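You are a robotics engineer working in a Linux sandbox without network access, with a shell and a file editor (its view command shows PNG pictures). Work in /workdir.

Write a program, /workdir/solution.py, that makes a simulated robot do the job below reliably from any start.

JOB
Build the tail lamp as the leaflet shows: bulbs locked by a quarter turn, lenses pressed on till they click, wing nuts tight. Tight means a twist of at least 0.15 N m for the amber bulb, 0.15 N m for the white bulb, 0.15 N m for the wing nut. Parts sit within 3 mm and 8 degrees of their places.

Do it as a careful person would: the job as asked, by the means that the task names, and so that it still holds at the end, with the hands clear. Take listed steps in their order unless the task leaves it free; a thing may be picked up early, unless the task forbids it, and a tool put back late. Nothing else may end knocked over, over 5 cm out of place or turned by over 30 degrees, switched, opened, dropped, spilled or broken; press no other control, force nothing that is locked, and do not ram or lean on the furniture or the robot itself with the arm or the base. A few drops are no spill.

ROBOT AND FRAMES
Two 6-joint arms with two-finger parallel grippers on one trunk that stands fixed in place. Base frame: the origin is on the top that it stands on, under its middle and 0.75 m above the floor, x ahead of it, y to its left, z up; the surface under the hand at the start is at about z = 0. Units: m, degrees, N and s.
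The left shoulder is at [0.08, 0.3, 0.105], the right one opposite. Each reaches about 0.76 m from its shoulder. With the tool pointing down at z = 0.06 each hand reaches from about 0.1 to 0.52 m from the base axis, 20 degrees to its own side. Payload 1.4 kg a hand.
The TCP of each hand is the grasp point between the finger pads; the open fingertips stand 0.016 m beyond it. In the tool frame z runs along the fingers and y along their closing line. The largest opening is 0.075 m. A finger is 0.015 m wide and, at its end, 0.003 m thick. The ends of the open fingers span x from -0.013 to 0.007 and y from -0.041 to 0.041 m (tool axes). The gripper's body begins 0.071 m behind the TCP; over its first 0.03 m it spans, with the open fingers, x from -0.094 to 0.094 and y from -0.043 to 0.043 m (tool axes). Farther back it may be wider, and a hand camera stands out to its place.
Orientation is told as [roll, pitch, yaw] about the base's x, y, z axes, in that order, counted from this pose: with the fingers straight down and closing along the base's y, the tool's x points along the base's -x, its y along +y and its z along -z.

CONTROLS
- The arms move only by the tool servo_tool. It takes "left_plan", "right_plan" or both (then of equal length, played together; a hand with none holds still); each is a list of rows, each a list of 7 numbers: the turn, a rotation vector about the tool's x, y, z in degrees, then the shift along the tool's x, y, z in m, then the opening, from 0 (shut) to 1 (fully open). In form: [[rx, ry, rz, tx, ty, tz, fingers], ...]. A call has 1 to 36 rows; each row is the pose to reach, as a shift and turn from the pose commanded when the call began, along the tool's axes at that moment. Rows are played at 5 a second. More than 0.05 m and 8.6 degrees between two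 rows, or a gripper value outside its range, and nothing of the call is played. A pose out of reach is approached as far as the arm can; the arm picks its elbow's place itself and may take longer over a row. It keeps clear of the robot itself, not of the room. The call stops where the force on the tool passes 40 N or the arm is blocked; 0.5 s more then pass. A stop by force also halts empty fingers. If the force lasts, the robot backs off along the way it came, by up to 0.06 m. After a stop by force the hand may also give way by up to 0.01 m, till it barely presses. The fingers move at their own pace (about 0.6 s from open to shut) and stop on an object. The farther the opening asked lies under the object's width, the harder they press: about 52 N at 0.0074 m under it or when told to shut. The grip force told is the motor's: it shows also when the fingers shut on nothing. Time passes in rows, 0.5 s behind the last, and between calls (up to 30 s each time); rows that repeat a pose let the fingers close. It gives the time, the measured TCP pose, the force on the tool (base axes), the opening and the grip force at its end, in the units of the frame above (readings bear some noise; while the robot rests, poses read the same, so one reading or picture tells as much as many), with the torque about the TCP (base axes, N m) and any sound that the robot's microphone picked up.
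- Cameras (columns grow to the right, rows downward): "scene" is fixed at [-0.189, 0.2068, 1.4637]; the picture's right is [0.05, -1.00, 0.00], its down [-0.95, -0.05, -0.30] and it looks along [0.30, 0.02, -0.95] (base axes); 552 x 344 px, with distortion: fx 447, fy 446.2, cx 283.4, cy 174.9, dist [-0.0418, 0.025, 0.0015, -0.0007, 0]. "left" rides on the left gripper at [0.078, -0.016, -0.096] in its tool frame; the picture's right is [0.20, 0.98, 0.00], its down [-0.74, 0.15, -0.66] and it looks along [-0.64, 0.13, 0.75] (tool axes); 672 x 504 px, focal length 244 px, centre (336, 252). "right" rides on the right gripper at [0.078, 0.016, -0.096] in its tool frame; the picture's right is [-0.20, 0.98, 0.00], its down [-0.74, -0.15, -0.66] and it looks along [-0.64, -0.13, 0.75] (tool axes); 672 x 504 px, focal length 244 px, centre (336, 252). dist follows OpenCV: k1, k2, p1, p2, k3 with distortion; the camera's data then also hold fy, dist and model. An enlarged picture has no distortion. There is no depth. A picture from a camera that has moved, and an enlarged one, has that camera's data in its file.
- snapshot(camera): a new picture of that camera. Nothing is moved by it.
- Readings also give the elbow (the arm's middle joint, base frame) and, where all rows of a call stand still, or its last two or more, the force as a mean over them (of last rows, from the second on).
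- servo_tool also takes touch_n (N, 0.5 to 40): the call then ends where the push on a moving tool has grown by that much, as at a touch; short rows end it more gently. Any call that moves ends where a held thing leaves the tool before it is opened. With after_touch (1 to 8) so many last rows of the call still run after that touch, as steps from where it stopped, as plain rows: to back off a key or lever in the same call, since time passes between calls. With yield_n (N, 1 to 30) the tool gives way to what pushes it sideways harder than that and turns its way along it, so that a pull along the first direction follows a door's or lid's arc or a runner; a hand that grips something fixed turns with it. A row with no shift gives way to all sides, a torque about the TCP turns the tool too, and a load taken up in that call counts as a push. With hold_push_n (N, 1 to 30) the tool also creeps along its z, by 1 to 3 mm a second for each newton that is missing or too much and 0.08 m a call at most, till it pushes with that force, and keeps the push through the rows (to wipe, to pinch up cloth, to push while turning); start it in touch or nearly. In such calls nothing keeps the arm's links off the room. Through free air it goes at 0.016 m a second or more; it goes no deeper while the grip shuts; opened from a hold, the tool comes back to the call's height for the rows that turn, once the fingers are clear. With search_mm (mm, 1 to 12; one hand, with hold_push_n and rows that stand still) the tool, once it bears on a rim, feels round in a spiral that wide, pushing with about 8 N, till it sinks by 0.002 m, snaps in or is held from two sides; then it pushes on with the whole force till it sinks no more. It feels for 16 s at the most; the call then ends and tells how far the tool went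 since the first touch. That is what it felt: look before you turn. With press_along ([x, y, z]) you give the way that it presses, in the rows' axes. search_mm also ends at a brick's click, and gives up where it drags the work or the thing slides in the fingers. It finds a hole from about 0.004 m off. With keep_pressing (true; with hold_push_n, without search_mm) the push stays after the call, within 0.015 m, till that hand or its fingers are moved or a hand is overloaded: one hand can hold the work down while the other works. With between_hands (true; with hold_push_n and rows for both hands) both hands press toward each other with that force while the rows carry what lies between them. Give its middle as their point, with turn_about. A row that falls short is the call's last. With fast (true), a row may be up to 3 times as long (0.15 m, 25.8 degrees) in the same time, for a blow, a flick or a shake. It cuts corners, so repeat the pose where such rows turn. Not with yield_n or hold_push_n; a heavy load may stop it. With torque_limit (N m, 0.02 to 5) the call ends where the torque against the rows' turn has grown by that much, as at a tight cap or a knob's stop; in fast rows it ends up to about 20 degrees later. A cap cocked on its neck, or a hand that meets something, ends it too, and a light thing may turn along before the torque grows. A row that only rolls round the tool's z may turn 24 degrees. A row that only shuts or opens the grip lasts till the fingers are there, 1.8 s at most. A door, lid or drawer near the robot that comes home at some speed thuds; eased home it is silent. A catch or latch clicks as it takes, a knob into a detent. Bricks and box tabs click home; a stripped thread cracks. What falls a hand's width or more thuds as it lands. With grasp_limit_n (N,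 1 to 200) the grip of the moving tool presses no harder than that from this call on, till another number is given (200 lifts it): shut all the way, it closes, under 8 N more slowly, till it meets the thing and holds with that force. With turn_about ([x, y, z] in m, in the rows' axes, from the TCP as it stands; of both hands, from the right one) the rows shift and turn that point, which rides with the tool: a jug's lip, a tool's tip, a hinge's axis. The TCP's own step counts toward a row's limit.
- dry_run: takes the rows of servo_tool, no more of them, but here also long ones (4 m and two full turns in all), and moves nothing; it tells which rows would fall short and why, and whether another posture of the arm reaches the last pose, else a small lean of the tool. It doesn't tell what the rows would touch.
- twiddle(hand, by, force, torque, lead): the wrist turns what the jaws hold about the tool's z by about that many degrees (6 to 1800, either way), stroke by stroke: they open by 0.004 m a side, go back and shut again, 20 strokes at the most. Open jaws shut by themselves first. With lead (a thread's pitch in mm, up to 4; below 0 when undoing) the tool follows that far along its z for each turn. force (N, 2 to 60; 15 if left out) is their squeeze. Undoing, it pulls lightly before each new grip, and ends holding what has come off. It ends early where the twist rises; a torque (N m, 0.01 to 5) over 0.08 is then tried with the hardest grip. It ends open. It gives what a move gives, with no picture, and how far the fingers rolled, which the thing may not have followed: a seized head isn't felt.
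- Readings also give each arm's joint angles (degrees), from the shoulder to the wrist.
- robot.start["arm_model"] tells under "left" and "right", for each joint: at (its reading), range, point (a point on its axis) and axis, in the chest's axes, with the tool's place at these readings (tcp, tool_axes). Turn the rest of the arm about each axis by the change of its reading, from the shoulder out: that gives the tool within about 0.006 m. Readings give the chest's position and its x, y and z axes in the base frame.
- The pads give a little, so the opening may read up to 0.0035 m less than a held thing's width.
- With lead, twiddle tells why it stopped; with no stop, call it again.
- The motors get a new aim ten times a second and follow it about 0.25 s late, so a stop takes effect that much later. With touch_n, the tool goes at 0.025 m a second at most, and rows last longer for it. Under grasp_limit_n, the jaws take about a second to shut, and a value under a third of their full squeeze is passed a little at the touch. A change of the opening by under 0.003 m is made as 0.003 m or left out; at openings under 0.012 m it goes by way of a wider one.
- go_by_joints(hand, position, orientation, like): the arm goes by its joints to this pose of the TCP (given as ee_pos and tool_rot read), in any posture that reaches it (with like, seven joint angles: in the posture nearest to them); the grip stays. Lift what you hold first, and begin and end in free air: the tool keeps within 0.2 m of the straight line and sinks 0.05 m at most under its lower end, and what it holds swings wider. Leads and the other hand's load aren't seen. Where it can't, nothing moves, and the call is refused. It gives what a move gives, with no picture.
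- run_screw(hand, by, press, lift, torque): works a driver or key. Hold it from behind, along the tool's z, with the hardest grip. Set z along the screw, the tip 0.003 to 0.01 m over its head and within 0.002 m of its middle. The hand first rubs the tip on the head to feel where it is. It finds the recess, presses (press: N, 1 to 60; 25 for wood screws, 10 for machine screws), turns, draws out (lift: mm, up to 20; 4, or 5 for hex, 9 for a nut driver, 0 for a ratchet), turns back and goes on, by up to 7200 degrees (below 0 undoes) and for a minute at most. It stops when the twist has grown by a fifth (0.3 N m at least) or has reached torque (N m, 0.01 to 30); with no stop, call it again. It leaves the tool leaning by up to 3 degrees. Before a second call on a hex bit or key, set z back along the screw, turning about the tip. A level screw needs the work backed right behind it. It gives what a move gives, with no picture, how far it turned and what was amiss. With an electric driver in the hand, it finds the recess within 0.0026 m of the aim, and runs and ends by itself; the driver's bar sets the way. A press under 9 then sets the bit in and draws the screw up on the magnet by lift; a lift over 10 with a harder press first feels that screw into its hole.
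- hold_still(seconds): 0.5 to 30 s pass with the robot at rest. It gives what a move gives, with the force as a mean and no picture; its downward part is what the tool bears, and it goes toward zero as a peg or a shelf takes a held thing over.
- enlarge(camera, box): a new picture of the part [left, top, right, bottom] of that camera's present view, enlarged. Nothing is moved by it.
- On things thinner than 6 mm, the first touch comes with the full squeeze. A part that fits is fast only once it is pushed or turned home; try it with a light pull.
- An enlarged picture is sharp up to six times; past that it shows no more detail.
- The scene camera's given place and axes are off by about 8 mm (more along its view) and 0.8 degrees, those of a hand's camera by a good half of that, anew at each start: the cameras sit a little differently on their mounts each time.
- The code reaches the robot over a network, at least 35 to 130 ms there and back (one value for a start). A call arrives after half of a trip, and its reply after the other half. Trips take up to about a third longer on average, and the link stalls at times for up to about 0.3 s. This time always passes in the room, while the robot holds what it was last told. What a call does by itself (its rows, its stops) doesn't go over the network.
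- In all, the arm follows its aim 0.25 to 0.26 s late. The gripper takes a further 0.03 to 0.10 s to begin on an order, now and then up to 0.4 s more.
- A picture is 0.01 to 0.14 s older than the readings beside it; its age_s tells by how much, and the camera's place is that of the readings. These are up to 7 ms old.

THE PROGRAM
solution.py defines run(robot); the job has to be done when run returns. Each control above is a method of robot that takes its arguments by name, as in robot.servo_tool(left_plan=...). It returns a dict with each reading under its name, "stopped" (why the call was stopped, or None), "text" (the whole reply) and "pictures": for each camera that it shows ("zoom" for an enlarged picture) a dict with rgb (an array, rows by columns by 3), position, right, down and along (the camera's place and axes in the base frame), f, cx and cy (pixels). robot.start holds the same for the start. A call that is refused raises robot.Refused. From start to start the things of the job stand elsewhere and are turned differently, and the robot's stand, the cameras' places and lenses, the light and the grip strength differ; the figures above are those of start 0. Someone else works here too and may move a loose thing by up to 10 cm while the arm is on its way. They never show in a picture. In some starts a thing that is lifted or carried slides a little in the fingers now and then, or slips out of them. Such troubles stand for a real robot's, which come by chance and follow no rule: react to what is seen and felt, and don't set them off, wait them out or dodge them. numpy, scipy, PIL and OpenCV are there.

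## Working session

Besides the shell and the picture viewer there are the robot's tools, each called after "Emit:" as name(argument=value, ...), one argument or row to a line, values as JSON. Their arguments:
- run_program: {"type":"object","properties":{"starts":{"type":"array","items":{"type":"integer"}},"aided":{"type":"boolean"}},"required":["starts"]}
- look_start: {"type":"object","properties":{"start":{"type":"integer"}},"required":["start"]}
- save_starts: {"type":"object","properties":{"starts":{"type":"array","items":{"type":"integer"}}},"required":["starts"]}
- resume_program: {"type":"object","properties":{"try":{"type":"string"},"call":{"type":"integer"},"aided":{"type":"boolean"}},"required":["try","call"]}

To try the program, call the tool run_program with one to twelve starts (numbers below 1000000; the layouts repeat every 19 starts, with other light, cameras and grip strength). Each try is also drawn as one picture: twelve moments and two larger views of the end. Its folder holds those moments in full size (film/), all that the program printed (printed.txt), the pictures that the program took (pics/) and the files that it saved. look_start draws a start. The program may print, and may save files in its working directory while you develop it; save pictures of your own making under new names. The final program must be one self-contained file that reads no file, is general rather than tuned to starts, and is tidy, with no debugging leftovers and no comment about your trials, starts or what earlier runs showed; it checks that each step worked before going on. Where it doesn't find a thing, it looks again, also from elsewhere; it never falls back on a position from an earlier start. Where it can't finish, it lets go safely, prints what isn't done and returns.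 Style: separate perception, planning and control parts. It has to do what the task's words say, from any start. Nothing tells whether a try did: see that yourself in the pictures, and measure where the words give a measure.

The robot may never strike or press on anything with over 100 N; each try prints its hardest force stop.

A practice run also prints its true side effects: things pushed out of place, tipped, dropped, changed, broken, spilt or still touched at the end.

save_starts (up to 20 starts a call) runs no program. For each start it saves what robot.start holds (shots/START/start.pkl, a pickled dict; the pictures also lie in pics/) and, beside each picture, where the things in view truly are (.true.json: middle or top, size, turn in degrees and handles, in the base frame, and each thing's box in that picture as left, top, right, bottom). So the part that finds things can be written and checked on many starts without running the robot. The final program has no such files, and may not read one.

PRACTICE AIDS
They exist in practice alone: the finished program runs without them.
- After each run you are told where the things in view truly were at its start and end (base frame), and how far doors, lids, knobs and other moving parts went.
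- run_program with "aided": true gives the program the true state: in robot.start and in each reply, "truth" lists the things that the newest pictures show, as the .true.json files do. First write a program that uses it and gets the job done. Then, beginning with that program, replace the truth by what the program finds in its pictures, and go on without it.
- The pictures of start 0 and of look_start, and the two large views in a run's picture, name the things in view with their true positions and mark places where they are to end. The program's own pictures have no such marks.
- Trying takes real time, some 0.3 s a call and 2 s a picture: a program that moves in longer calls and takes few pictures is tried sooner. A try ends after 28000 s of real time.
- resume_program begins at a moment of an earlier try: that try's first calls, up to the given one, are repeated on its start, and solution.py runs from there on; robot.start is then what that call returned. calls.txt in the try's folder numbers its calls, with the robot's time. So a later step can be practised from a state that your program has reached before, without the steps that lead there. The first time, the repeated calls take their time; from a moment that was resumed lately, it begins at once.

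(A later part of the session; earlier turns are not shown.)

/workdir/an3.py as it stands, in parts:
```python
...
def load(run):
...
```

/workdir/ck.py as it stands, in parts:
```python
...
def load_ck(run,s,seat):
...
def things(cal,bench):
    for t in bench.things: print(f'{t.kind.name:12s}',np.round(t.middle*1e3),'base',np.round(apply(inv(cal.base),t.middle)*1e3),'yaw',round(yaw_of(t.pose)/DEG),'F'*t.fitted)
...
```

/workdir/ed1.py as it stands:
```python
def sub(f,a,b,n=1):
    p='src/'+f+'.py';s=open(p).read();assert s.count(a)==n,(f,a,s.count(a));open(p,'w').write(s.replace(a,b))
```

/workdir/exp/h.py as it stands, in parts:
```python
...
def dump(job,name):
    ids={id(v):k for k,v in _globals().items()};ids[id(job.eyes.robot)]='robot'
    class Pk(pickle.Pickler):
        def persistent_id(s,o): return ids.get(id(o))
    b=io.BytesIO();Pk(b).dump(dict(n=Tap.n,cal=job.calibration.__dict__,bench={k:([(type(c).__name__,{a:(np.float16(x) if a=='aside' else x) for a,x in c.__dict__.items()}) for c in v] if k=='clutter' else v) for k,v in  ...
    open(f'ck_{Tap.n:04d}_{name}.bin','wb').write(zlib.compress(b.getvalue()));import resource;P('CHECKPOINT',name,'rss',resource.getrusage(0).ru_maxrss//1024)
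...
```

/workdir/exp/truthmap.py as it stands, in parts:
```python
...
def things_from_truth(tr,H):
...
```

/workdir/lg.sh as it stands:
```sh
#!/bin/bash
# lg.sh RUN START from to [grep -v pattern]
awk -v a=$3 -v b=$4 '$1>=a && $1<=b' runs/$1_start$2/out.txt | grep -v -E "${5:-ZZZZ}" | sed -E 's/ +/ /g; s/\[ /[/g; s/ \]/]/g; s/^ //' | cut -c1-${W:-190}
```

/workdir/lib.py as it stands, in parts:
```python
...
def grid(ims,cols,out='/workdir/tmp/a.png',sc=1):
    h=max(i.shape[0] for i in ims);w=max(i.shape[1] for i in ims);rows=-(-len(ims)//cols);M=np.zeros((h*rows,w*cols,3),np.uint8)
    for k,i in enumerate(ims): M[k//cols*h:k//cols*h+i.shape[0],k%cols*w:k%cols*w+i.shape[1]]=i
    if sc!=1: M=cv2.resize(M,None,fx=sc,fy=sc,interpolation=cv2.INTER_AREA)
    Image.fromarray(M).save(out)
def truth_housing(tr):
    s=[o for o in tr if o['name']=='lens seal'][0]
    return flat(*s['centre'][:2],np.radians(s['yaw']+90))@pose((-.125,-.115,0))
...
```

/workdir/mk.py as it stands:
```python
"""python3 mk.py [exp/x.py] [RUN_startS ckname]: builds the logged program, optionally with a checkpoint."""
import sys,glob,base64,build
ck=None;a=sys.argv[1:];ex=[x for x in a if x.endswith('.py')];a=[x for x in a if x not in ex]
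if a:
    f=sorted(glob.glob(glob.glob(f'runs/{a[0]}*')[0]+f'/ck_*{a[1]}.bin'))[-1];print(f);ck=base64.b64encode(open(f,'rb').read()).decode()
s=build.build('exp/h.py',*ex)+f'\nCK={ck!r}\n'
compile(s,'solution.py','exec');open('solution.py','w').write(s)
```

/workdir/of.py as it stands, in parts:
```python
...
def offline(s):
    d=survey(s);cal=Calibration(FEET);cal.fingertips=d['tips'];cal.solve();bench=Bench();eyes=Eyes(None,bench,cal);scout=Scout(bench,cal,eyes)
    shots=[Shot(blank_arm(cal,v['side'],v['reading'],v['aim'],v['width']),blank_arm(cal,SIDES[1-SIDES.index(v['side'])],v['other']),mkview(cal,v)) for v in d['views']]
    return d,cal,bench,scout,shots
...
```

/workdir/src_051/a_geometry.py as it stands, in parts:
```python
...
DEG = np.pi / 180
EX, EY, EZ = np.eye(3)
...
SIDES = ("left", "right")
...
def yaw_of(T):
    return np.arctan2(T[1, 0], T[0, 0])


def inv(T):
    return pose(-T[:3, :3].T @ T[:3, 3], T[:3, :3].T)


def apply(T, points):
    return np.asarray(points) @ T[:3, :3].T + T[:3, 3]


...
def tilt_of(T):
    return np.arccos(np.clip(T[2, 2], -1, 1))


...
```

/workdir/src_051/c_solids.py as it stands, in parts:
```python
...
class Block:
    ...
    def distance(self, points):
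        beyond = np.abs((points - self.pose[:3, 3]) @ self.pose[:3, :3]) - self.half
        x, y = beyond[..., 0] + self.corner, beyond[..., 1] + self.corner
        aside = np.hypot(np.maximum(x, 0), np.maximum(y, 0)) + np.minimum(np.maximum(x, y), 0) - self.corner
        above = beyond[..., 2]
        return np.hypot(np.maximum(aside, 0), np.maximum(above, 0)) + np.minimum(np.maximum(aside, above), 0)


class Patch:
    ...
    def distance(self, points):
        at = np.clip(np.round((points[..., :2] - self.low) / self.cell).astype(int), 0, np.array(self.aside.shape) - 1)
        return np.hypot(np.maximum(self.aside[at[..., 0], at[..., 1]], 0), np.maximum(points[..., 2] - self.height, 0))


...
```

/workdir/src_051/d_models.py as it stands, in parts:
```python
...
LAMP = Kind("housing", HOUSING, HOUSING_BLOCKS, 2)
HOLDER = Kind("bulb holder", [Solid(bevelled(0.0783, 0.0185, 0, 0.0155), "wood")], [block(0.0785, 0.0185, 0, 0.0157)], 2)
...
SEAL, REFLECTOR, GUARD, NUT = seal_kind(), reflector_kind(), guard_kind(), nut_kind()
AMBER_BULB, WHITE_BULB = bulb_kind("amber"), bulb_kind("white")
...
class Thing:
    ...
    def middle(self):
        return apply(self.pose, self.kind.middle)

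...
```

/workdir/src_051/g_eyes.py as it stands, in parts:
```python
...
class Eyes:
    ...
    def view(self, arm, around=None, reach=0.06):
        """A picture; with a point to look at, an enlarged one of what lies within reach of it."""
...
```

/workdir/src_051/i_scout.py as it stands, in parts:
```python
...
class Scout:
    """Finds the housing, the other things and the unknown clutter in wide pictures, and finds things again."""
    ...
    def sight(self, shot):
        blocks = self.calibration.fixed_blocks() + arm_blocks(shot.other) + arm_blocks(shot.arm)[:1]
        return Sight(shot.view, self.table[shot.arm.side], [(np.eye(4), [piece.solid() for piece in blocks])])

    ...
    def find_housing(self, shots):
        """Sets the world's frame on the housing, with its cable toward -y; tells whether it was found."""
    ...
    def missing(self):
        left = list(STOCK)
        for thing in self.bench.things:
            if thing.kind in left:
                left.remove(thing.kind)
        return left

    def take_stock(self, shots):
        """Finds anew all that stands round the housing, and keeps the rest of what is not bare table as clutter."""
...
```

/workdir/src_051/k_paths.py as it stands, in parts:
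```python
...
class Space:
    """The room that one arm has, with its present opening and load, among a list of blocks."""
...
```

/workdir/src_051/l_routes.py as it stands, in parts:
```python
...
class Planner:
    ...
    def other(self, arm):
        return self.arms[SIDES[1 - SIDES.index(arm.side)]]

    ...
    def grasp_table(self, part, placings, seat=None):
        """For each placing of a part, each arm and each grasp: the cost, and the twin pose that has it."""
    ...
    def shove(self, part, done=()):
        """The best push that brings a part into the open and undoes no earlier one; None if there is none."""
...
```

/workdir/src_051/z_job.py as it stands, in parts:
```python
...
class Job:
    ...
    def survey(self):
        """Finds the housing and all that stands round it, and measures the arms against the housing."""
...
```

```bash
cd /workdir && grep -h -B7 BIGSLACK runs/051_start9[1367]/out.txt | grep -E "BIGSLACK|<<" | cut -c1-170 | head -24; W=200 ./lg.sh 051 98 940 1100 'fit|sink|push' | head -60
```

```text
 324  494.0    << servo_tool stopped in row 4 (left hand): the torque grew by the amount asked; the commanded pose is now the measured one
 330  504.1   ST BIGSLACK l tcp [-0.2 62.1 93. ] w 39.6 slack [ 0.  -0.8 -1.6  0.9 -0.   2.8] F [-1.  0. -4.] T [ 0.01 -0.08 -0.08]
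 406  639.7    << servo_tool stopped in row 3 (left hand): the torque grew by the amount asked; the commanded pose is now the measured one
 412  649.5   ST BIGSLACK l tcp [-1.9 -0.1 90.8] w 40.0 slack [-0.1 -1.4 -0.7 -0.2 -0.2  2.5] F [-1.2  1.9 -2.8] T [-0.03 -0.06 -0.06]
 507  809.7    << servo_tool stopped in row 4 (right hand): the torque grew by the amount asked; the commanded pose is now the measured one
 513  819.4   ST BIGSLACK r tcp [ -0.2 -67.2  83.1] w 39.5 slack [-0.1  0.  -2.9  2.3 -0.2  2.3] F [-0.6 -1.4 -3.1] T [ 0.04 -0.08 -0.09]
1025 1703.4    << servo_tool stopped in row 10 (left hand): the torque grew by the amount asked; the commanded pose is now the measured one
1032 1715.7   ST BIGSLACK l tcp [ -3.8 129.4  74.4] w 20.5 slack [ 0.  -1.6 -0.8  0.1 -0.6  2.9] F [-0.7  1.1 -3.7] T [ 0.   -0.1  -0.02]
 325  475.6    << servo_tool stopped in row 3 (left hand): the torque grew by the amount asked; the commanded pose is now the measured one
 331  485.3   ST BIGSLACK l tcp [-4.4 65.3 86.9] w 39.6 slack [-0.  -0.9 -2.4  1.4 -0.1  2.7] F [ 0.2  0.2 -3.9] T [-0.03 -0.11 -0.05]
 481  718.5    << servo_tool stopped in row 4 (right hand): the torque grew by the amount asked; the commanded pose is now the measured one
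 486  725.7   ST BIGSLACK r tcp [ -1.4 -65.6  89.2] w 40.0 slack [-0.1 -0.5 -2.6  1.4 -0.   2.2] F [-0.2 -0.1 -3.9] T [ 0.08 -0.01 -0.06]
 329  470.7    << servo_tool stopped in row 4 (left hand): the torque grew by the amount asked; the commanded pose is now the measured one
 335  480.8   ST BIGSLACK l tcp [-2.9 62.4 88.8] w 39.8 slack [ 0.1 -1.1 -1.4  0.8 -0.1  2.6] F [-1.3  1.3 -3.2] T [-0.07 -0.07 -0.07]
 458  679.2    << servo_tool stopped in row 3 (right hand): the torque grew by the amount asked; the commanded pose is now the measured one
 464  689.3   ST BIGSLACK r tcp [ -3.2 -66.1  88.8] w 40.2 slack [-0.1 -0.6 -2.6  1.3 -0.1  2.6] F [-0.5  0.  -2.9] T [ 0.09 -0.03 -0.07]
 687 1015.0   ST BIGSLACK r tcp [ -2.    0.5 147. ] w 65.5 slack [ 0.6 -2.9  1.9 -1.6 -0.9  1.2] F [6.1 6.5 2.3] T [-0.04  0.13  0.11] load [-0.5  0.4 -0.2  0.8 -0.1 75. 
 329  472.1    << servo_tool stopped in row 4 (left hand): the torque grew by the amount asked; the commanded pose is now the measured one
 334  479.4   ST BIGSLACK l tcp [-5.3 64.7 88.5] w 39.5 slack [ 0.  -0.4 -3.   2.  -0.1  1.4] F [ 0.2 -0.2 -3.1] T [-0.03 -0.04 -0.07]
940 1418.9 gauge left wing nut y-0.126 [-0. -0. -90. 0. -126. 45.] -> .
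953 1432.9 settle [117.9 117.8 -17.8 0.4 -120.7 71.8] . -> False
965 1444.7 settle [117.7 117.6 -18.1 -0.1 -120.7 71.7] . -> False
969 1447.4 settle [118.1 118.1 -17.6 1. -117.9 71.6] . -> True
969 1447.4 line_up left wing nut y-0.126 [-0. -0. -90. 0. -126. 45.] -> None
969 1447.4 ST line_up l tcp [0.5 -118.1 72.4] w 11.9 slack [-0.1 -0.1 0.2 0. -0.2 0.3] F [-0.3 1.3 -0.5] T [0. -0.03 0.02] load [1.8 -0.4 -89.7 0.3 -126.1 48.6] raw 51.0 rawtcp 74.8
972 1452.1 goes_in left wing nut y-0.126 . -> False
972 1452.1 ST goes_in l tcp [0.9 -117.2 64.2] w 11.9 slack [-0.1 3.1 1.2 0.5 0.1 -0.] F [-1.4 0.7 8.7] T [0.04 0.01 0.02] load [2.1 0.7 -89.7 0.4 -124.8 40.3] raw 42.2 rawtcp 66.1
984 1464.9 settle [118.1 118.1 -17.6 1.1 -117.9 71.7] . -> True
986 1464.9 settle [118.1 118.1 -17.5 1.1 -117.9 71.6] . -> True
986 1464.9 line_up left wing nut y-0.126 [-0. -0. -90. 0. -126. 45.] -> None
986 1464.9 ST line_up l tcp [1. -117.9 71.6] w 11.9 slack [0.3 0. 0.2 -0.1 -0.2 0.3] F [-0.4 0.2 0.4] T [-0.04 -0.01 0.02] load [0.5 -0.9 -89.9 0.4 -126.3 47.9] raw 49.8 rawtcp 73.4
989 1469.9 goes_in left wing nut y-0.126 . -> False
989 1469.9 ST goes_in l tcp [-0.2 -118. 64.6] w 11.9 slack [0.1 3. 1.3 0.5 0.1 -0.] F [-3.5 5. 7.] T [-0.09 -0.05 -0.01] load [0.8 0.1 -90.1 -1. -126.1 40.9] raw 42.3 rawtcp 66.0
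1000 1481.3 settle [118. 118. -17.7 0.7 -117.4 72.7] . -> True
1005 1485.1 settle [118. 118. -17.7 0.9 -117.2 72.7] . -> True
1007 1485.1 settle [118. 118. -17.6 0.8 -117.3 72.7] . -> True
1007 1485.1 line_up left wing nut y-0.126 [-0. -0. -90. 0. -124.6 45.] -> None
1007 1485.1 ST line_up l tcp [0.4 -117.2 72.9] w 11.9 slack [0.2 -0. 0.2 -0.2 0.1 0.3] F [-0.8 0.3 0.] T [-0.01 0. 0.] load [0. -0.8 -89.9 -0.1 -124.9 48.3] raw 50.4 rawtcp 75.0
1010 1490.4 goes_in left wing nut y-0.126 . -> False
1010 1490.4 ST goes_in l tcp [-0.7 -117.1 64.3] w 11.9 slack [0.1 3. 1.2 0.5 0.1 0.1] F [-4.1 3.7 5.5] T [-0.09 -0.06 -0.01] load [0.2 0.5 -90. -1.4 -124.5 39.5] raw 41.2 rawtcp 65.9
1017 1497.1 settle [118. 118. -17.5 0.5 -120.3 72.7] . -> True
1020 1498.7 settle [118. 118. -17.6 0.9 -120. 72.6] . -> True
1027 1506.0 settle [122. 121.9 -10.3 1.2 -120.7 75.5] . -> True
1027 1506.0 line_up left wing nut y-0.126 [-0. -0. -90. -0. -127.4 45.] -> None
1027 1506.0 ST line_up l tcp [1.4 -120.5 76.] w 11.9 slack [-0.3 0. 0.2 -0.2 -0.2 -0.2] F [0.2 1. -0.4] T [0.03 -0.03 -0.04] load [-0.2 -0.8 -90. 0.4 -127.8 48.5] raw 51.2 rawtcp 78.6
1030 1510.7 goes_in left wing nut y-0.126 . -> False
1030 1510.7 ST goes_in l tcp [1. -119.9 65.] w 11.9 slack [-0. 3.2 1.1 -0. -0.1 -0.] F [-2.4 4. 6.2] T [-0.09 -0.07 -0.03] load [0.1 0.8 -90. -0.3 -126.5 37.4] raw 39.8 rawtcp 67.3
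1040 1521.3 settle [121.8 121.7 -10.9 3. -117.1 74.6] . -> True
1043 1522.9 settle [122. 121.9 -10.1 1.4 -118.4 74.3] . -> True
1050 1532.4 settle [114.8 114.6 -23.4 2.6 -114.6 70.5] . -> True
1050 1532.4 line_up left wing nut y-0.126 [-0. -0. -90. 1.2 -125.3 45.] -> None
1050 1532.4 ST line_up l tcp [2.2 -114.9 70.9] w 11.9 slack [0.3 -0.1 -0.2 0.1 0.1 -0.1] F [-2. 1.6 -1.8] T [-0.01 -0.02 0.] load [0.7 -0.9 -89.7 1.4 -125.9 48.3] raw 50.2 rawtcp 72.7
1053 1537.5 goes_in left wing nut y-0.126 . -> False
1053 1537.5 ST goes_in l tcp [2. -118.2 63.5] w 11.9 slack [-0.1 3.4 1.2 1. 0.5 -0.1] F [-3.7 4.4 7.] T [-0.03 -0.05 -0.01] load [0.2 -0.5 -90. 0.9 -129.2 41.] raw 42.2 rawtcp 64.7
1064 1549.6 settle [114.8 114.6 -23.4 0.2 -116. 70.5] . -> True
1069 1553.4 settle [114.8 114.6 -23.4 0.2 -116. 70.5] . -> True
1071 1553.4 settle [114.8 114.6 -23.4 0.2 -116. 70.5] . -> True
1071 1553.4 line_up left wing nut y-0.126 [-0. -0. -90. -1.2 -126.7 45.] -> None
1071 1553.4 ST line_up l tcp [0.1 -115.7 70.4] w 11.9 slack [0.1 -0.1 0.1 -0.2 0.1 0.1] F [2.6 -2.3 1.] T [0.05 0.01 0.] load [0. -0.5 -89.9 -1.1 -126.8 47.9] raw 50.0 rawtcp 72.4
1074 1558.7 goes_in left wing nut y-0.126 . -> False
1074 1558.7 ST goes_in l tcp [0.6 -118.4 62.6] w 11.9 slack [-0.2 3.3 1.3 0.9 0.6 -0.1] F [-3.7 3.2 6.4] T [0.03 -0.02 -0.01] load [-0.3 -0. -90.2 -0.8 -129.5 40.1] raw 41.5 rawtcp 64.0
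1084 1569.7 settle [114.8 114.6 -23.4 0.2 -114.6 70.5] . -> True
1086 1569.7 settle [114.8 114.6 -23.4 0.2 -114.6 70.5] . -> True
1086 1569.7 line_up left wing nut y-0.126 [-0. -0. -90. -1.2 -125.3 45.] -> None
1086 1569.7 ST line_up l tcp [0.5 -114.6 71.1] w 11.9 slack [0.3 -0.3 0.2 0.2 -0.2 0.2] F [-0.1 -0.4 -1.2] T [-0.02 -0.04 0.02] load [-0.2 -0.6 -89.9 -0.7 -125.8 48.6] raw 50.8 rawtcp 73.1
1089 1574.9 goes_in left wing nut y-0.126 . -> True
1089 1574.9 ST goes_in l tcp [-0.5 -120. 61.6] w 11.9 slack [0. 3.2 1.3 1.1 0.6 0.] F [-2.5 3.7 7.] T [0.07 -0.04 -0.03] load [-0.9 -0.1 -90.5 -2.1 -131.2 39.1] raw 40.7 rawtcp 63.1
1092 1580.0 >> fasten wing nut[0 -126 50] wing nut y-0.126
1099 1594.0 measure_heading right wing nut[0 -126 50] -> -0
```

```bash
cd /workdir && python3 - <<'EOF'
from ed1 import sub
sub('m_arm','        if free:\n','        if free and self.aim_known:\n')
sub('m_arm','0.25 * DEG, 3.5 * DEG','0.25 * DEG, 4 * DEG')
EOF
cat sv.py t29.py; cat src/h_charts.py; sed -n 1,120p src/f_calibration.py
```

```text
from lib import *
exec(open('/workdir/exp/truthmap.py').read())
FEET={"left": np.array((0.06, 0.3, 0)), "right": np.array((0.06, -0.3, 0))}
def survey(s):
    d=pickle.load(open(sorted(glob.glob(f'/workdir/runs/*_start{s}/survey.pkl'))[-1],'rb'))
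    for v in d['views']: v['rgb']=cv2.imdecode(v['jpg'],1)
    th={}
    for o in d['truth']+[o for v in d['views'] for o in v['truth']]: th[(o['name'],tuple(o['centre']))]=o
    d['truth']=list(th.values());return d
def mkview(cal,v):
    m=cal.mount(v['side']);return View(v,cal.camera(v['side'],v['reading'],v['aim'])[0],[(inv(m)@T,so) for T,so in gripper_scene(v['width'])])
def calibrated(s,verbose=False):
    d=survey(s);cal=Calibration(FEET);H=truth_housing(d['truth']);cal.start_from(inv(H));cal.fingertips=d['tips'];cal.solve()
    def seen(v):
        w=mkview(cal,v);return len(Outline(w,np.eye(4),HOUSING,[],5).points)
    for v in sorted(d['views'],key=seen,reverse=True):
        if seen(v)<60: continue
        w=mkview(cal,v);f=fit_outline([w],np.eye(4),HOUSING,[],1.3*cal.doubt(v['side'],v['reading'],v['aim']),w.pose[:3,3])
        if verbose: print(v['side'],f.count,round(f.score,2),f.step*K6)
        if f.score>.45 and f.count*f.score>50: cal.add_sighting(v['side'],v['reading'],v['aim'],inv(f.pose)@w.pose,f.information)
    return d,cal,H
ALL=[0,20,2,22,23,24,6,26,27,9,29,30,12,13,33,34,35,36]
class Stance:
    def __init__(s,cal,side,reading): s.joints=cal.true_joints(side,reading,reading);s.foot=cal.foot(side)
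def robot_scene(cal,v):
    o=SIDES[1-SIDES.index(v['side'])]
    b=[p.placed(cal.base) for p in ROBOT_BLOCKS]+[p.placed(cal.foot(k)) for k in SIDES for p in FOOT_BLOCKS]+arm_blocks(Stance(cal,o,v['other']))+arm_blocks(Stance(cal,v['side'],v['reading']))[:1]
    return [(np.eye(4),[p.solid() for p in b])]
def sights(d,cal):
    V=[mkview(cal,v) for v in d['views']];ref={k:table_shade([w for w,v in zip(V,d['views']) if v['side']==k]) for k in SIDES}
    return [Sight(w,ref[v['side']],robot_scene(cal,v)) for w,v in zip(V,d['views'])]
PAL=np.array([(60,150,60),(30,30,30),(140,140,160),(255,255,255),(170,120,70),(255,120,0),(255,255,0),(220,0,0),(0,0,255)],np.float32)
from of import *
ims=[]
for s in map(int,sys.argv[1:]) if sys.argv[1:] else ALL:
    d,cal,bench,scout,shots=offline(s);t=time.time();ok=scout.find_housing(shots);t1=time.time();H=truth_housing(d['truth'])
    log=[];c0=scout.confirm
    def cf(S,th): r=c0(S,th);log.append((th,r));return r
    scout.confirm=cf;BR=[];b0=Sight.bare_round
    def br(*a): r=b0(*a);BR.append(round(float(r),2));return r
    Sight.bare_round=br;scout.take_stock(shots);tr=things_from_truth(d['truth'],H);save_layout(s,cal,bench)
    err=[min([norm((t.middle-th.middle)[:2]) for t in tr if t.kind is th.kind] or [0])*1e3 for th in bench.things if th.kind.grasps]
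    print(s,ok,len(cal.sightings),(difference(cal.base,inv(H))*K6)[2:5],'t',round(t1-t),round(time.time()-t1),'missing',[k.name for k in scout.missing()],'err',np.round(err).astype(int))
    print('    weak',[(th.kind.name,round(float(r),2)) for th,r in log if th in bench.things and r<.75],'false',[(th.kind.name,round(float(r),2)) for th,r in log if th not in bench.things and r>.4],flush=True)
    Sight.bare_round=b0;print('    bare',sorted(BR)[:4]);ims.append(plot(cal,bench))
import os;grid(ims,3,os.environ.get("O","/workdir/tmp/a.png"))


# ======================================================================================
# Perception: finding things by their colours in wide pictures
# ======================================================================================

# Each tint's shade against the table's: the mean and the spread of the three measures, and how unusual it is.
TINTS = {
    "table": ((0, 0, -0.03), (0.07, 0.04, 0.12), 0.0), "dark": ((0.41, 0.12, -0.3), (0.12, 0.06, 0.1), 0.5),
    "grey": ((0.32, 0.1, -0.04), (0.09, 0.05, 0.07), 0.5), "white": ((0.29, 0.12, 0.1), (0.08, 0.06, 0.04), 0.5),
    "wood": ((0.69, -0.15, -0.08), (0.1, 0.08, 0.1), 0.5), "amber": ((1.3, -0.7, -0.1), (0.3, 0.3, 0.12), 1.5),
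    "yellow": ((0.52, -0.75, 0.05), (0.12, 0.2, 0.08), 1.5), "red": ((2.4, 0, -0.38), (0.55, 0.1, 0.12), 1.5),
    "other": ((0, 0, 0), (9, 9, 9), 7.0),
}
# How much each tint speaks for a material.
SUPPORT = {
    "table": {"table": 1}, "dark": {"dark": 1}, "brass": {"dark": 1, "wood": 1, "yellow": 1}, "wood": {"wood": 1},
    "yellow": {"yellow": 1}, "amber": {"amber": 1, "yellow": 0.5, "wood": 0.2}, "red": {"red": 1},
    "white": {"white": 1, "grey": 0.5}, "rubber": {"grey": 1, "white": 0.7},
    "steel": {"grey": 1, "white": 1, "dark": 0.6}, "frosted": {"grey": 1, "white": 1},
    "paper": {"white": 1, "grey": 1, "wood": 0.6, "dark": 0.6, "amber": 0.6, "yellow": 0.6, "red": 0.6},
}
SUPPORT = np.array([[SUPPORT.get(material, {}).get(tint, 0) for tint in TINTS] for material in COLOURS], np.float32)


def table_shade(views):
    """The shade of the table in one camera's pictures: the commonest greenish one below it."""
    shades = np.vstack([shade(view.rgb[::8, ::8])[steepness(view)[::8, ::8] > 0.6] for view in views])
    green = shades[(shades[:, 0] < -0.02) & (shades[:, 1] < -0.08) & (shades[:, 2] > 1.65)]
    return np.median(green if len(green) > 100 else shades, 0)


def steepness(view):
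    """For each pixel, the sine of the angle by which it looks down."""
    x, y = ((np.arange(size, dtype=np.float32) - centre) / view.focal for size, centre in zip(view.size, view.centre))
    right, down, along = view.pose[2, :3].astype(np.float32)
    return -(right * x + down * y[:, None] + along) / np.sqrt(1 + x ** 2 + y[:, None] ** 2)


class Sight:
    """A wide picture as tints, with the weight of each pixel and the height below which known things hide it."""

    def __init__(self, view, table, robot):
        self.view = view
        offset = shade(cv2.GaussianBlur(np.float32(view.rgb), (3, 3), 0.6)) - table
        misfit = [(((offset - np.float32(mean)) / np.float32(spread)) ** 2).sum(-1) / 2 + unusual
                  for mean, spread, unusual in TINTS.values()]
        self.tints = np.argmin(misfit, 0).astype(np.uint8)
        self.weight = np.float32(steepness(view) - 0.35).clip(0) * ~view.cover(robot + view.near_things(), 6)
        self.unexplained = self.hidden = None

    def merit(self, T, solids, scene):
        """How much of a body's outline the picture shows well."""
        columns, rows = np.round(Outline(self.view, T, solids, scene, 4).pixels).astype(int).T
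        return self.weight[rows, columns].sum()

    def bare_round(self, T, solids, scene, pixels):
        """The share of bare table in a ring round a body, so many pixels wide, where nothing known is in the way."""
        inner, outer = (self.view.cover([(T, solids)], grow) for grow in (pixels // 2, pixels // 2 + pixels))
        ring = outer & ~inner & (self.weight > 0) & ~self.view.cover(scene, pixels)
        return ((self.tints[ring] == 0).sum() + 5) / (ring.sum() + 5)

    def explain(self, scene):
        """Lets what known things account for pass as bare table."""
        self.unexplained, self.hidden = self.tints.copy(), np.full(self.tints.shape, -1, np.float32)
        solids = [(apply(T, solid.points)[:, 2].max(), T, solid) for T, some in scene for solid in some if solid.radius]
        accounted = np.zeros(self.tints.shape, np.uint8)
        for top, T, solid in sorted(solids, key=lambda entry: entry[0]):
            self.view.paint(self.hidden, T, solid, top, 3)
            self.view.paint(accounted, T, solid, solid.material, 3)
        self.unexplained[SUPPORT[accounted, self.tints] > 0.4] = 0

    def lay_on(self, origin, cell, shape):
        """Tints and weights on a level grid."""
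        view = self.view
        lens = np.array([(view.focal, 0, view.centre[0]), (0, view.focal, view.centre[1]), (0, 0, 1)])
        mapping = lens @ view.pose[:3, :3].T @ np.c_[EY * cell, EX * cell, origin - view.pose[:3, 3]]
        tints, weight, hidden = (cv2.warpPerspective(image, mapping, shape[::-1],
                                                     flags=cv2.INTER_NEAREST | cv2.WARP_INVERSE_MAP)
                                 for image in (self.unexplained, self.weight, self.hidden))
        return tints, weight * (hidden < origin[2] + 0.002)


def pattern(T, solids, cell, count=200):
    """Points on the lower part of a body as seen from above, and round it: x, y, z, material and weight."""
    points = np.vstack([apply(T, solid.points) for solid in solids])
    margin = 4 * cell
    xs, ys = (np.arange(low - margin, high + margin, cell / 2) for low, high in zip(points.min(0), points.max(0)[:2]))
    grid = np.stack(np.meshgrid(xs, ys, indexing="ij"), -1)
    eye = EZ * 20
    rays = (np.c_[grid.reshape(-1, 2), np.zeros(grid[..., 0].size)] - eye) @ T[:3, :3]
    solids = [solid for solid in solids if solid.radius]
    depths = np.array([solid.depth_along(apply(inv(T), eye), rays) for solid in solids]).reshape(-1, *grid.shape[:2])
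    materials = np.array([solid.material for solid in solids])[depths.argmin(0)]
    heights = eye[2] * (1 - depths.min(0))
    inside = np.isfinite(heights)
    away, nearest = distance_transform_edt(~inside, cell / 2, return_indices=True)
    table = np.dstack([grid, heights[tuple(nearest)], materials[tuple(nearest)]])
    low = table[..., 2] < 0.07
    rows, random = [], np.random.default_rng(0)
    for where, sign in ((inside, 1), ((away > 1.2 * cell) & (away < margin), -1)):
        chosen = random.permutation(table[where & low])[:count]
        rows.append(np.c_[chosen, np.full(len(chosen), sign / len(chosen))])
    return np.vstack(rows)


class Chart:
    """What some sights show of a stretch of the table: at each height, the share of each tint in each cell."""

    def __init__(self, sights, scene, corners, cell, margin=0.0):
        self.sights, self.cell, self.layers = sights, cell, {}
        self.low = np.min(corners, 0) - margin
        self.shape = tuple(np.ceil((np.max(corners, 0) + margin - self.low) / cell).astype(int) + 1)
        self.within = np.zeros(self.shape, np.uint8)
        cv2.fillConvexPoly(self.within, np.round((corners - self.low)[:, ::-1] / cell).astype(np.int32), 1)
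        for sight in sights:
            sight.explain(scene)

    def layer(self, height):
        if height not in self.layers:
            votes = np.zeros((len(TINTS), self.shape[0] * self.shape[1]), np.float32)
            for sight in self.sights:
                tints, weight = sight.lay_on(np.r_[self.low, height], self.cell, self.shape)
                votes[tints.ravel(), np.arange(tints.size)] += weight.ravel()
            self.layers[height] = (votes / (votes.sum(0) + 0.02)).reshape(-1, *self.shape)
        return self.layers[height]

    def table_top(self):
        """The corners of the table, as far as it was seen."""
        bare = cv2.erode((self.layer(0.0)[0] > 0.6).astype(np.uint8) * self.within, np.ones((5, 5), np.uint8))
        cells = np.argwhere(bare)
        if len(cells) < 100:
            raise Trouble("the table was not seen")
        return self.low + self.cell * cells[ConvexHull(cells, qhull_options="QJ").vertices]

    def support(self, height, material, inside):
        """How much speaks for a material in each cell; round a thing, how much speaks against its ending there."""
        tints = SUPPORT[material] if inside else (SUPPORT[material] + 1 - SUPPORT[MATERIAL["table"]]) / 2
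        return np.tensordot(tints, self.layer(height), 1)

    def match(self, solids, rest, yaws):
        """How well a body matches at best, in the given rest and turned by one of the yaws, and its pose there."""
        points = pattern(rest, solids, self.cell)
        pad, level = int(norm(points[:, :2]).max() / self.cell) + 2, 2 * self.cell
        keys = [(round(z / level) * level, int(material), weight > 0) for z, material, weight in points[:, 2:]]
        support = {key: np.pad(self.support(*key), pad) for key in set(keys)}
        best = (-1.0, rest)
        for yaw in yaws:
            total = self.within.astype(np.float32) * 2 - 2
            cells = np.round(apply(flat(0, 0, yaw), points[:, :3])[:, :2] / self.cell).astype(int) + pad
            for (i, j), key, weight in zip(cells, keys, points[:, 4]):
                cv2.scaleAdd(support[key][i:i + self.shape[0], j:j + self.shape[1]], weight, total, total)
            if total.max() > best[0]:
                at = self.low + self.cell * np.array(np.unravel_index(total.argmax(), self.shape))
                best = (float(total.max()), flat(*at, yaw) @ rest)
        return best

    def find(self, kind):
        """The best match of a kind in any of its rests."""
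        matches = []
        for rest in kind.rests:
            period = kind.period(rest)
            yaws = np.linspace(0, period, int(period * (kind.reach + 0.01) / (2 * self.cell)) + 1, endpoint=False)
            matches.append(self.match(kind.front or kind.looks(rest), rest, yaws))
        return max(matches, key=lambda match: match[0])


# ======================================================================================
# Perception: where the arms, their cameras and the housing truly are
# ======================================================================================

def weight_torques(q):
    """Rough torques of the arm's own weight on its joints."""
    T, points, axes = chain(q)
    masses = [(points[1:3].mean(0), 1.3, 2), (points[2:4].mean(0), 0.9, 3), (points[4], 0.85, 4),
              (apply(T, (-0.04, 0, -0.09)), 0.7, 6)]
    return sum((np.cross(at - points, -9.81 * mass * EZ) * axes).sum(1) * (np.arange(6) < carried_by)
               for at, mass, carried_by in masses)


class Calibration:
    """Estimates the errors of both arms and the robot's place in the housing's frame.

    An arm has 20 unknowns: joint offsets, sag per N m, the tilt of its foot and a step of its camera mount.
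    The last three unknowns are the x, y and yaw of the robot's base.
    """

    OFFSET, SAG, TILT, CAMERA = slice(0, 6), slice(6, 12), slice(12, 14), slice(14, 20)
    USUAL = np.r_[np.zeros(6), np.array([0, 0.03, 0.01, 0.42, 0.4, 0]) * DEG, 0, -0.9 * DEG, np.zeros(6)]
    SPREAD = np.r_[np.array([1.5, 1.2, 1.2, 1.8, 2.2, 3.0]) * DEG, np.array([0.01, 0.04, 0.05, 0.15, 0.2, 0.01]) * DEG,
                   0.3 * DEG, 0.6 * DEG, [0.4 * DEG] * 3, [4.5 * MM] * 3]
    PLAY = np.array([0.35, 0.05, 0.03, 0.05, 0.12, 0.11])
    SCATTER = np.r_[[0.15 * DEG] * 3, [0.7 * MM] * 3]

    def __init__(self, feet):
        self.feet = feet
        self.prior = np.r_[self.USUAL, self.USUAL, np.zeros(3)]
        self.spread = np.r_[self.SPREAD, self.SPREAD, 0.015, 0.015, 3 * DEG]
        self.x = self.prior.copy()
        self.covariance = np.diag(self.spread ** 2)
        self.sightings, self.fingertips = [], {}

    @staticmethod
    def span(side):
        return slice(20 * SIDES.index(side), 20 * SIDES.index(side) + 20)

    def of(self, side, part):
        return self.x[self.span(side)][part]

    @property
    def base(self):
        return flat(*self.x[40:])

    def start_from(self, base):
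        self.sightings = []
        self.prior[40:] = *base[:2, 3], yaw_of(base)
        self.x = self.prior.copy()
        self.solve()

    def foot(self, side):
        return self.base @ pose(self.feet[side], rot(np.r_[self.of(side, self.TILT), 0]))

    def fixed_blocks(self):
        """The robot's trunk and the feet of its arms."""
        return ([piece.placed(self.base) for piece in ROBOT_BLOCKS]
                + [piece.placed(self.foot(side)) for side in SIDES for piece in FOOT_BLOCKS])

    def mount(self, side):
        return nudged(MOUNT[side], self.of(side, self.CAMERA))

    def joint_error(self, side, q):
        return self.of(side, self.OFFSET) + self.of(side, self.SAG) * weight_torques(q)

    def true_joints(self, side, reading, aim):
        return reading + self.joint_error(side, reading) - self.PLAY * np.clip(aim - reading, -1.2 * DEG, 1.2 * DEG)

    def camera(self, side, reading, aim):
        """The camera's pose and its steps per unknown."""
        q, foot, mount = self.true_joints(side, reading, aim), self.foot(side), self.mount(side)
        tool = foot @ chain(q)[0]
        camera = tool @ mount
        joints = np.kron(np.eye(2), foot[:3, :3]) @ jacobian(q, mount[:3, 3])
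        level = self.base[:3, :2].T
        tilts = np.c_[level, np.cross(level, camera[:3, 3] - foot[:3, 3])].T
        J = np.zeros((6, len(self.x)))
        J[:, self.span(side)] = np.c_[joints, joints * weight_torques(reading), tilts, np.kron(np.eye(2), tool[:3, :3])]
        J[3, 40] = J[4, 41] = 1
        J[:, 42] = np.r_[EZ, np.cross(EZ, camera[:3, 3] - self.base[:3, 3])]
        return camera, J

    def doubt(self, side, reading, aim):
        """The steps by which the camera may be off."""
        J = self.camera(side, reading, aim)[1]
        return np.linalg.cholesky(J @ self.covariance @ J.T + np.diag(2 * self.SCATTER) ** 2)

    def add_sighting(self, side, reading, aim, camera, information):
        """Takes in a camera pose that was measured against the housing."""
        covariance = np.linalg.inv(information + np.eye(6)) + np.diag(self.SCATTER ** 2)
        self.sightings.append((side, reading, aim, camera, np.linalg.inv(covariance)))
        self.solve()

    def add_fingertips(self, side, mount, information):
        """Takes in a camera mount that was measured against the fingers."""
        floor = np.diag(np.r_[[0.3 * DEG] * 3, [0.3 * MM] * 3] ** 2)
        self.fingertips[side] = mount, np.linalg.inv(np.linalg.inv(information + np.eye(6)) + floor)
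        self.solve()

    def residuals(self):
        for side, reading, aim, seen, weight in self.sightings:
            camera, J = self.camera(side, reading, aim)
            yield difference(seen, camera), J, weight
        for side, (mount, weight) in self.fingertips.items():
            J = np.zeros((6, len(self.x)))
            J[:, self.span(side)][:, self.CAMERA] = np.eye(6)
            yield difference(mount, self.mount(side)), J, weight

    def solve(self):
        for robust in (False, True, True) if len(self.sightings) < 20 else (True,):
            A, b = np.diag(self.spread ** -2.0), (self.prior - self.x) / self.spread ** 2
            for error, J, weight in self.residuals():
                weight = weight / (1 + robust * error @ weight @ error / 25)
                A += J.T @ weight @ J
                b += J.T @ weight @ error
            self.covariance = np.linalg.inv(A)
            self.x += self.covariance @ b
```

```bash
cd /workdir && ls runs/04*_start56/survey.pkl; ls runs/046_start56/pics | head -5; ls runs/046_start56/pics | wc -l; python3 - <<'EOF'
from of import *
d,cal,bench,scout,shots=offline(56);ok=scout.find_housing(shots)
c0=scout.confirm;cr=scout.credible
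def cf(S,th):
    r=c0(S,th)
    if th.kind is AMBER_BULB: print('confirm',np.round(apply(inv(cal.base),th.middle)*1e3),round(yaw_of(th.pose)/DEG),round(tilt_of(th.pose)/DEG),r,cr(S,th))
    return r
scout.confirm=cf;scout.take_stock(shots)
H=truth_housing(d['truth']);tr=things_from_truth(d['truth'],H)
b=[t for t in tr if t.kind is AMBER_BULB][0];print('true',np.round(b.middle*1e3),np.round(apply(inv(cal.base),b.middle)*1e3),np.round(inv(cal.base)@b.pose,3))
print([(t.kind.name,np.round(apply(inv(cal.base),t.middle)*1e3),round(yaw_of(inv(cal.base)@t.pose)/DEG)) for t in bench.things if t.kind is HOLDER])
ims=[]
for s in shots:
    v=s.view;l=apply(inv(v.pose),b.middle)
    if l[2]>.05:
        p=l[:2]/l[2]*v.focal+v.centre
        if 20<p[0]<652 and 20<p[1]<484:
            im=cv2.getRectSubPix(v.rgb.astype(np.uint8),(100,100),tuple(map(float,p)));ims.append(cv2.resize(im,None,fx=3,fy=3))
print(len(ims));grid(ims,4)
EOF
```

```text
000_left.json
000_left.png
000_right.json
000_right.png
000_scene.json
170ls: cannot access 'runs/04*_start56/survey.pkl': No such file or directory
Traceback (most recent call last):
  File "<stdin>", line 2, in <module>
  File "/workdir/of.py", line 7, in offline
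    d=survey(s);cal=Calibration(FEET);cal.fingertips=d['tips'];cal.solve();bench=Bench();eyes=Eyes(None,bench,cal);scout=Scout(bench,cal,eyes)
  File "/workdir/sv.py", line 5, in survey
    d=pickle.load(open(sorted(glob.glob(f'/workdir/runs/*_start{s}/survey.pkl'))[-1],'rb'))
                       ~~~~~~~~~~~~~~~~~~~~~~~~~~~~~~~~~~~~~~~~~~~~~~~~~~~~~~~~~^^^^
IndexError: list index out of range
```

View /workdir/tmp/a.png

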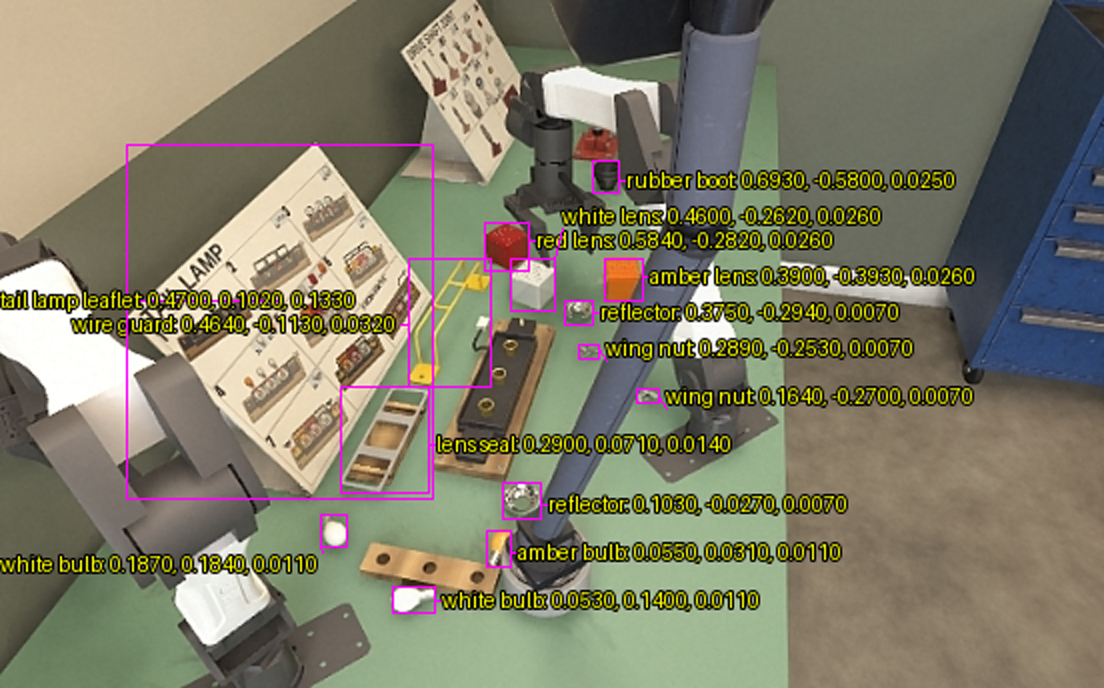

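```bash
cd /workdir && grep -l "survey.pkl" exp/*.py; cat exp/truthmap.py; cat $(grep -l "survey.pkl" exp/*.py | tail -1); ls runs/040_start56/ck*; cat t52.py | head -40
```

```text
KINDS={'lens seal':SEAL,'reflector':REFLECTOR,'wire guard':GUARD,'wing nut':NUT,**{k.name:k for k in(AMBER_BULB,WHITE_BULB,AMBER_LENS,RED_LENS,WHITE_LENS)}}
def things_from_truth(tr,H):
    out=[]
    for o in tr:
        T=inv(H)@flat(*o['centre'][:2],o['yaw']*DEG);k=KINDS.get(o['name'])
        if k is None: continue
        if k in(SEAL,GUARD): T=T@flat(0,0,np.pi/2)
        T=T@k.rests[0] if o['tilt']>45 else T@pose(EZ*max(0,o['foot_top_z'][0]))
        out.append(Thing(k,T))
    return out
runs/040_start56/ck_0073_seat0.bin
from t50 import *
from scipy.optimize import least_squares
def parts(X):
    c,r,p,a=balls(X);sh=np.linspace(0,1,7)[:,None]
    fore=p[:,2:3]+sh*(p[:,3:4]-p[:,2:3])
    extra=np.concatenate([fore,p[:,4:5],p[:,4:5]+.045*a[:,4:5]],1)
    own=np.array([Space.leeway(type('S',(),dict(guarded=guarded_balls('left' if x[6]>0 else 'right',x[7]),offset=0,ride=staticmethod(Space.ride)))(),x[None,:6])[0] for x in X])
    oth=block(0.016, 0.086, -0.05, 0.046).distance(np.concatenate([c,extra],1)-X[:,None,8:11]*(1,-1,1))
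    return np.concatenate([c,extra],1),r,own,oth
def dists(x,P):
    c,r,own,oth=P;R=np.c_[r,np.tile(np.r_[[x[7]]*6,x[8],x[9],x[10]],(len(r),1))]
    A=np.array([x[2],0,x[3]]);U=unit(np.array([x[4],0,1]));s=np.maximum((c-A)@U,0)
    mast=norm(c-A-s[...,None]*U)-x[5]
    foot=post(x[0],-.05,x[1],x=x[6]).distance(c)
    return np.stack([mast,foot,oth],-1)-R[...,None]
PB,PO=parts(B),parts(OK);keep=PB[2]>.012;print(keep.sum());PB=tuple(v[keep] for v in PB)
x=np.array([.03,.05,0,.05,-.3,.01,0,.06,.06,.06,.06]);x0=x.copy()
for tau in(.003,.0005):
    def f(x):
        sm=lambda d:(lambda m:m-tau*np.log(np.exp(-(d-m[:,None,None])/tau).sum((1,2))))(d.min((1,2)))
        return np.r_[sm(dists(x,PB))/.003,np.minimum(sm(dists(x,PO)),0)/.003,(x-x0)/.1]
    x=least_squares(f,x,loss='soft_l1',max_nfev=40).x;d=dists(x,PB);r=d.min((1,2))
    print(tau,np.percentile(r,[0,1,5,25,50,75,95,99,100])*1e3)
print(x*1e3);k=d.reshape(len(d),-1).argmin(1);print(np.bincount(k,minlength=d[0].size).reshape(d[0].shape).T)
Bk=B[keep]
for j in np.argsort(-r)[:14]: print(np.round(Bk[j,:6]/DEG),Bk[j,6:8],round(r[j]*1e3,1),k[j]//3,k[j]%3,np.round((chain(Bk[j,:6])[0][:3,3]+Bk[j,8:])*1e3))
```

```bash
cd /workdir && cat > t76.py <<'EOF'
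from ck import *
import json
cal,bench,arms,pl=load_ck('040',56,0)
tr=json.load(open('shots/56/pics/000_scene.true.json'))
tr=tr if isinstance(tr,list) else tr['things']
for o in tr:
    if 'amber bulb' in o['name']: print(o)
bs=[t for t in things_from_truth(tr,inv(cal.base)) if t.kind is AMBER_BULB][0]
things(cal,bench)
bench.things=[t for t in bench.things if t.kind not in (REFLECTOR,SEAL)]+[bs]
print('bulb',np.round(inv(cal.base)@bs.pose,3),np.round(apply(inv(cal.base)@bs.pose,EZ*.033),3))
print('clutter near',[round(float(c.distance(bs.middle[None])[0])*1e3) for c in bench.clutter])
bench.clutter=[c for c in bench.clutter if c.distance(bs.middle[None])[0]>.02]
for g in (.01,.005,.002,0,-.005):
    Space.OWN_GAP=g
    c=pl.grasp_table(bs,[bs.pose])[0][0];print(g,[(SIDES[s],i,round(c[s,i],1)) for s,i in np.argwhere(np.isfinite(c))][:8]);sh=pl.shove(bs);print('  shove',sh and (sh.arm.side,np.round(inv(cal.base)[:3,:3]@sh.along,2),sh.cost))
EOF
python3 t76.py; grep -n "class View" -A22 src/e_outline.py
```

```text
{'name': 'amber bulb', 'centre': [0.055, 0.031, 0.011], 'size': [0.026, 0.026, 0.046], 'yaw': -135.0, 'tilt': 81, 'foot_top_z': [-0.011, 0.033], 'box': [239, 282, 251, 297]}
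housing      [15. -5. 23.] base [283. -92.  23.] yaw 0 
leaflet      [273.   5. 132.] base [460.  96. 132.] yaw 0 
guard        [ 119. -138.   32.] base [ 450. -114.   32.] yaw 177 
bulb holder  [ -2. 296.   8.] base [ 59. 110.   8.] yaw 0 
seal rest    [125. 115.   6.] base [277.  70.   6.] yaw 0 
seal         [125. 114.  14.] base [278.  70.  14.] yaw 0 
amber lens   [-132. -283.   25.] base [ 374. -394.   25.] yaw 14 
red lens     [  83. -343.   25.] base [ 569. -285.   25.] yaw 62 
white lens   [   9. -240.   25.] base [ 444. -264.   25.] yaw 72 
reflector    [ -73. -204.    7.] base [ 360. -296.    7.] yaw 0 
reflector    [-137.   70.    7.] base [ 123. -146.    7.] yaw 0 
reflector    [-76. 177.   7.] base [ 90. -26.   7.] yaw 0 
white bulb   [  6. 333.  11.] base [ 39. 142.  11.] yaw 30 
white bulb   [126. 270.  11.] base [169. 181.  11.] yaw 138 
wing nut     [-205.  -37.    6.] base [ 149. -269.    6.] yaw -153 
wing nut     [-105. -113.    7.] base [ 273. -253.    7.] yaw -135 
bulb [[-0.12  0.71 -0.7   0.07]
 [-0.12 -0.71 -0.7   0.05]
 [-0.98  0.    0.17  0.01]
 [ 0.    0.    0.    1.  ]] [0.05 0.02 0.01]
clutter near [141, 158, 176, 194, 194, 450]
0.01 []
  shove None
0.005 []
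  shove None
0.002 []
  shove None
0 []
  shove None
-0.005 []
  shove None
17:class View:
18-    """A picture, the pose of its camera (x right, y down, z along) and the gripper's solids in it."""
19-
20-    def __init__(self, picture, camera, gripper=()):
21-        self.rgb = np.asarray(picture["rgb"], np.uint8)
22-        self.focal = picture["f"]
23-        self.centre = np.array([picture["cx"], picture["cy"]], float) - 0.5
24-        self.size = np.array(self.rgb.shape[1::-1])
25-        self.pose = camera
26-        self.gripper = gripper
27-
28-    def project(self, points):
29-        """Pixels and depths of points."""
30-        local = (points - self.pose[:3, 3]) @ self.pose[:3, :3]
31-        return local[..., :2] / np.maximum(local[..., 2:], 0.005) * self.focal + self.centre, local[..., 2]
32-
33-    def rays(self, pixels):
34-        """Directions of pixels, scaled to a depth of one."""
35-        slope = (np.asarray(pixels, float) - self.centre) / self.focal
36-        return slope @ self.pose[:3, :2].T + self.pose[:3, 2]
37-
38-    def on_level(self, pixels, height=0.0):
39-        rays = self.rays(pixels)
```

```bash
cd /workdir && cat > exp/rs.py <<'EOF'
def experiment(job):
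    ts=Scout.take_stock
    def take_stock(s,shots):
        V=[dict(side=h.arm.side,reading=h.arm.reading,aim=h.arm.aim,width=h.arm.width,other=h.other.reading,jpg=cv2.imencode('.jpg',h.view.rgb,[1,96])[1],f=h.view.focal,cx=h.view.centre[0]+.5,cy=h.view.centre[1]+.5,truth=[]) for h in shots]
        pickle.dump(dict(tips=job.calibration.fingertips,truth=[],views=V),open('survey.pkl','wb'));ts(s,shots)
    Scout.take_stock=take_stock
    job.survey();dump(job,'seat0');print('SURVEYED',[k.name for k in job.scout.missing()])
EOF
python3 mk.py exp/rs.py
```

```text
(no output)
```

Emit:
run_program(
  starts=[56],
)

```text
start 56: the program ran to its end; ended at 156 s after 91 calls; force stops 0; side effects: none; picture: runs/052_start56/film.png
truly, at the start (base frame, m): lens seal middle [0.29, 0.071, 0.014], turned -45.0 degrees; reflector middle [0.103, -0.027, 0.007], turned -141.0 degrees; reflector middle [0.375, -0.294, 0.007], turned 154.0 degrees; reflector middle [0.137, -0.146, 0.007], turned 48.0 degrees; wire guard middle [0.464, -0.113, 0.032], turned -48.0 degrees; amber bulb middle [0.055, 0.031, 0.011], turned -135.0 degrees; white bulb middle [0.053, 0.14, 0.011], turned -163.0 degrees; white bulb middle [0.187, 0.184, 0.011], turned 61.0 degrees; amber lens middle [0.39, -0.393, 0.026], turned 59.0 degrees; red lens middle [0.584, -0.282, 0.026], turned -162.0 degrees; white lens middle [0.46, -0.262, 0.026], turned -153.0 degrees; wing nut middle [0.164, -0.27, 0.007], turned -108.0 degrees; wing nut middle [0.289, -0.253, 0.007], turned -90.0 degrees; tail lamp leaflet middle [0.47, 0.094, 0.133], turned -45.0 degrees
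truly, at the end (base frame, m): lens seal middle [0.29, 0.071, 0.014], turned -45.0 degrees; reflector middle [0.103, -0.027, 0.007], turned -141.0 degrees; reflector middle [0.375, -0.294, 0.007], turned 154.0 degrees; reflector middle [0.137, -0.146, 0.007], turned 48.0 degrees; wire guard middle [0.464, -0.113, 0.032], turned -48.0 degrees; amber bulb middle [0.055, 0.031, 0.011], turned -135.0 degrees; white bulb middle [0.053, 0.14, 0.011], turned -163.0 degrees; white bulb middle [0.187, 0.184, 0.011], turned 61.0 degrees; amber lens middle [0.39, -0.393, 0.026], turned 59.0 degrees; red lens middle [0.584, -0.282, 0.026], turned -162.0 degrees; white lens middle [0.46, -0.262, 0.026], turned -153.0 degrees; wing nut middle [0.164, -0.27, 0.007], turned -108.0 degrees; wing nut middle [0.289, -0.253, 0.007], turned -90.0 degrees; cross pin middle [0.619, -0.505, 0.015], turned -45.0 degrees
SURVEYED ['amber bulb']
```

```bash
cd /workdir && cat > t77.py <<'EOF'
from of import *
d,cal,bench,scout,shots=offline(56);ok=scout.find_housing(shots)
c0=scout.confirm;cr=scout.credible
def cf(S,th):
    r=c0(S,th)
    if th.kind is AMBER_BULB: print('confirm',np.round(apply(inv(cal.base),th.middle)*1e3),round(yaw_of(th.pose)/DEG),round(tilt_of(th.pose)/DEG),r,cr(S,th))
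    return r
scout.confirm=cf;scout.take_stock(shots)
mid=apply(cal.base,(.043,.031,.011))
print([(t.kind.name,np.round(apply(inv(cal.base),t.middle)*1e3),round(yaw_of(inv(cal.base)@t.pose)/DEG)) for t in bench.things if t.kind in (HOLDER,SEAL,LAMP)])
ims=[]
for s in shots:
    v=s.view;l=apply(inv(v.pose),mid)
    if l[2]>.05:
        p=l[:2]/l[2]*v.focal+v.centre
        if 20<p[0]<652 and 20<p[1]<484:
            rgb=v.rgb.copy();m=scout.sight(s).weight==0;rgb[m]=rgb[m]*.6+(60,0,60)
            im=cv2.getRectSubPix(rgb,(120,120),tuple(map(float,p)));ims.append(cv2.resize(im,None,fx=3,fy=3))
print(len(ims));grid(ims,3)
EOF
python3 t77.py
```

```text
confirm [ 152. -257.   11.] 30 80 0.13575757575757574 True
confirm [ 271. -240.   11.] 50 80 0.11904761904761904 True
confirm [167. 181.  11.] 140 80 0.1606060606060606 True
confirm [ 36. 139.  11.] -140 80 0.02817460317460317 True
confirm [ 646. -446.   11.] 130 80 0.21978021978021978 True
confirm [ -64. -100.   11.] 30 80 0.0 True
[('housing', array([282., -89.,  23.]), 45), ('bulb holder', array([ 62., 114.,   8.]), -135), ('seal', array([276.,  72.,  14.]), 45)]
6
```

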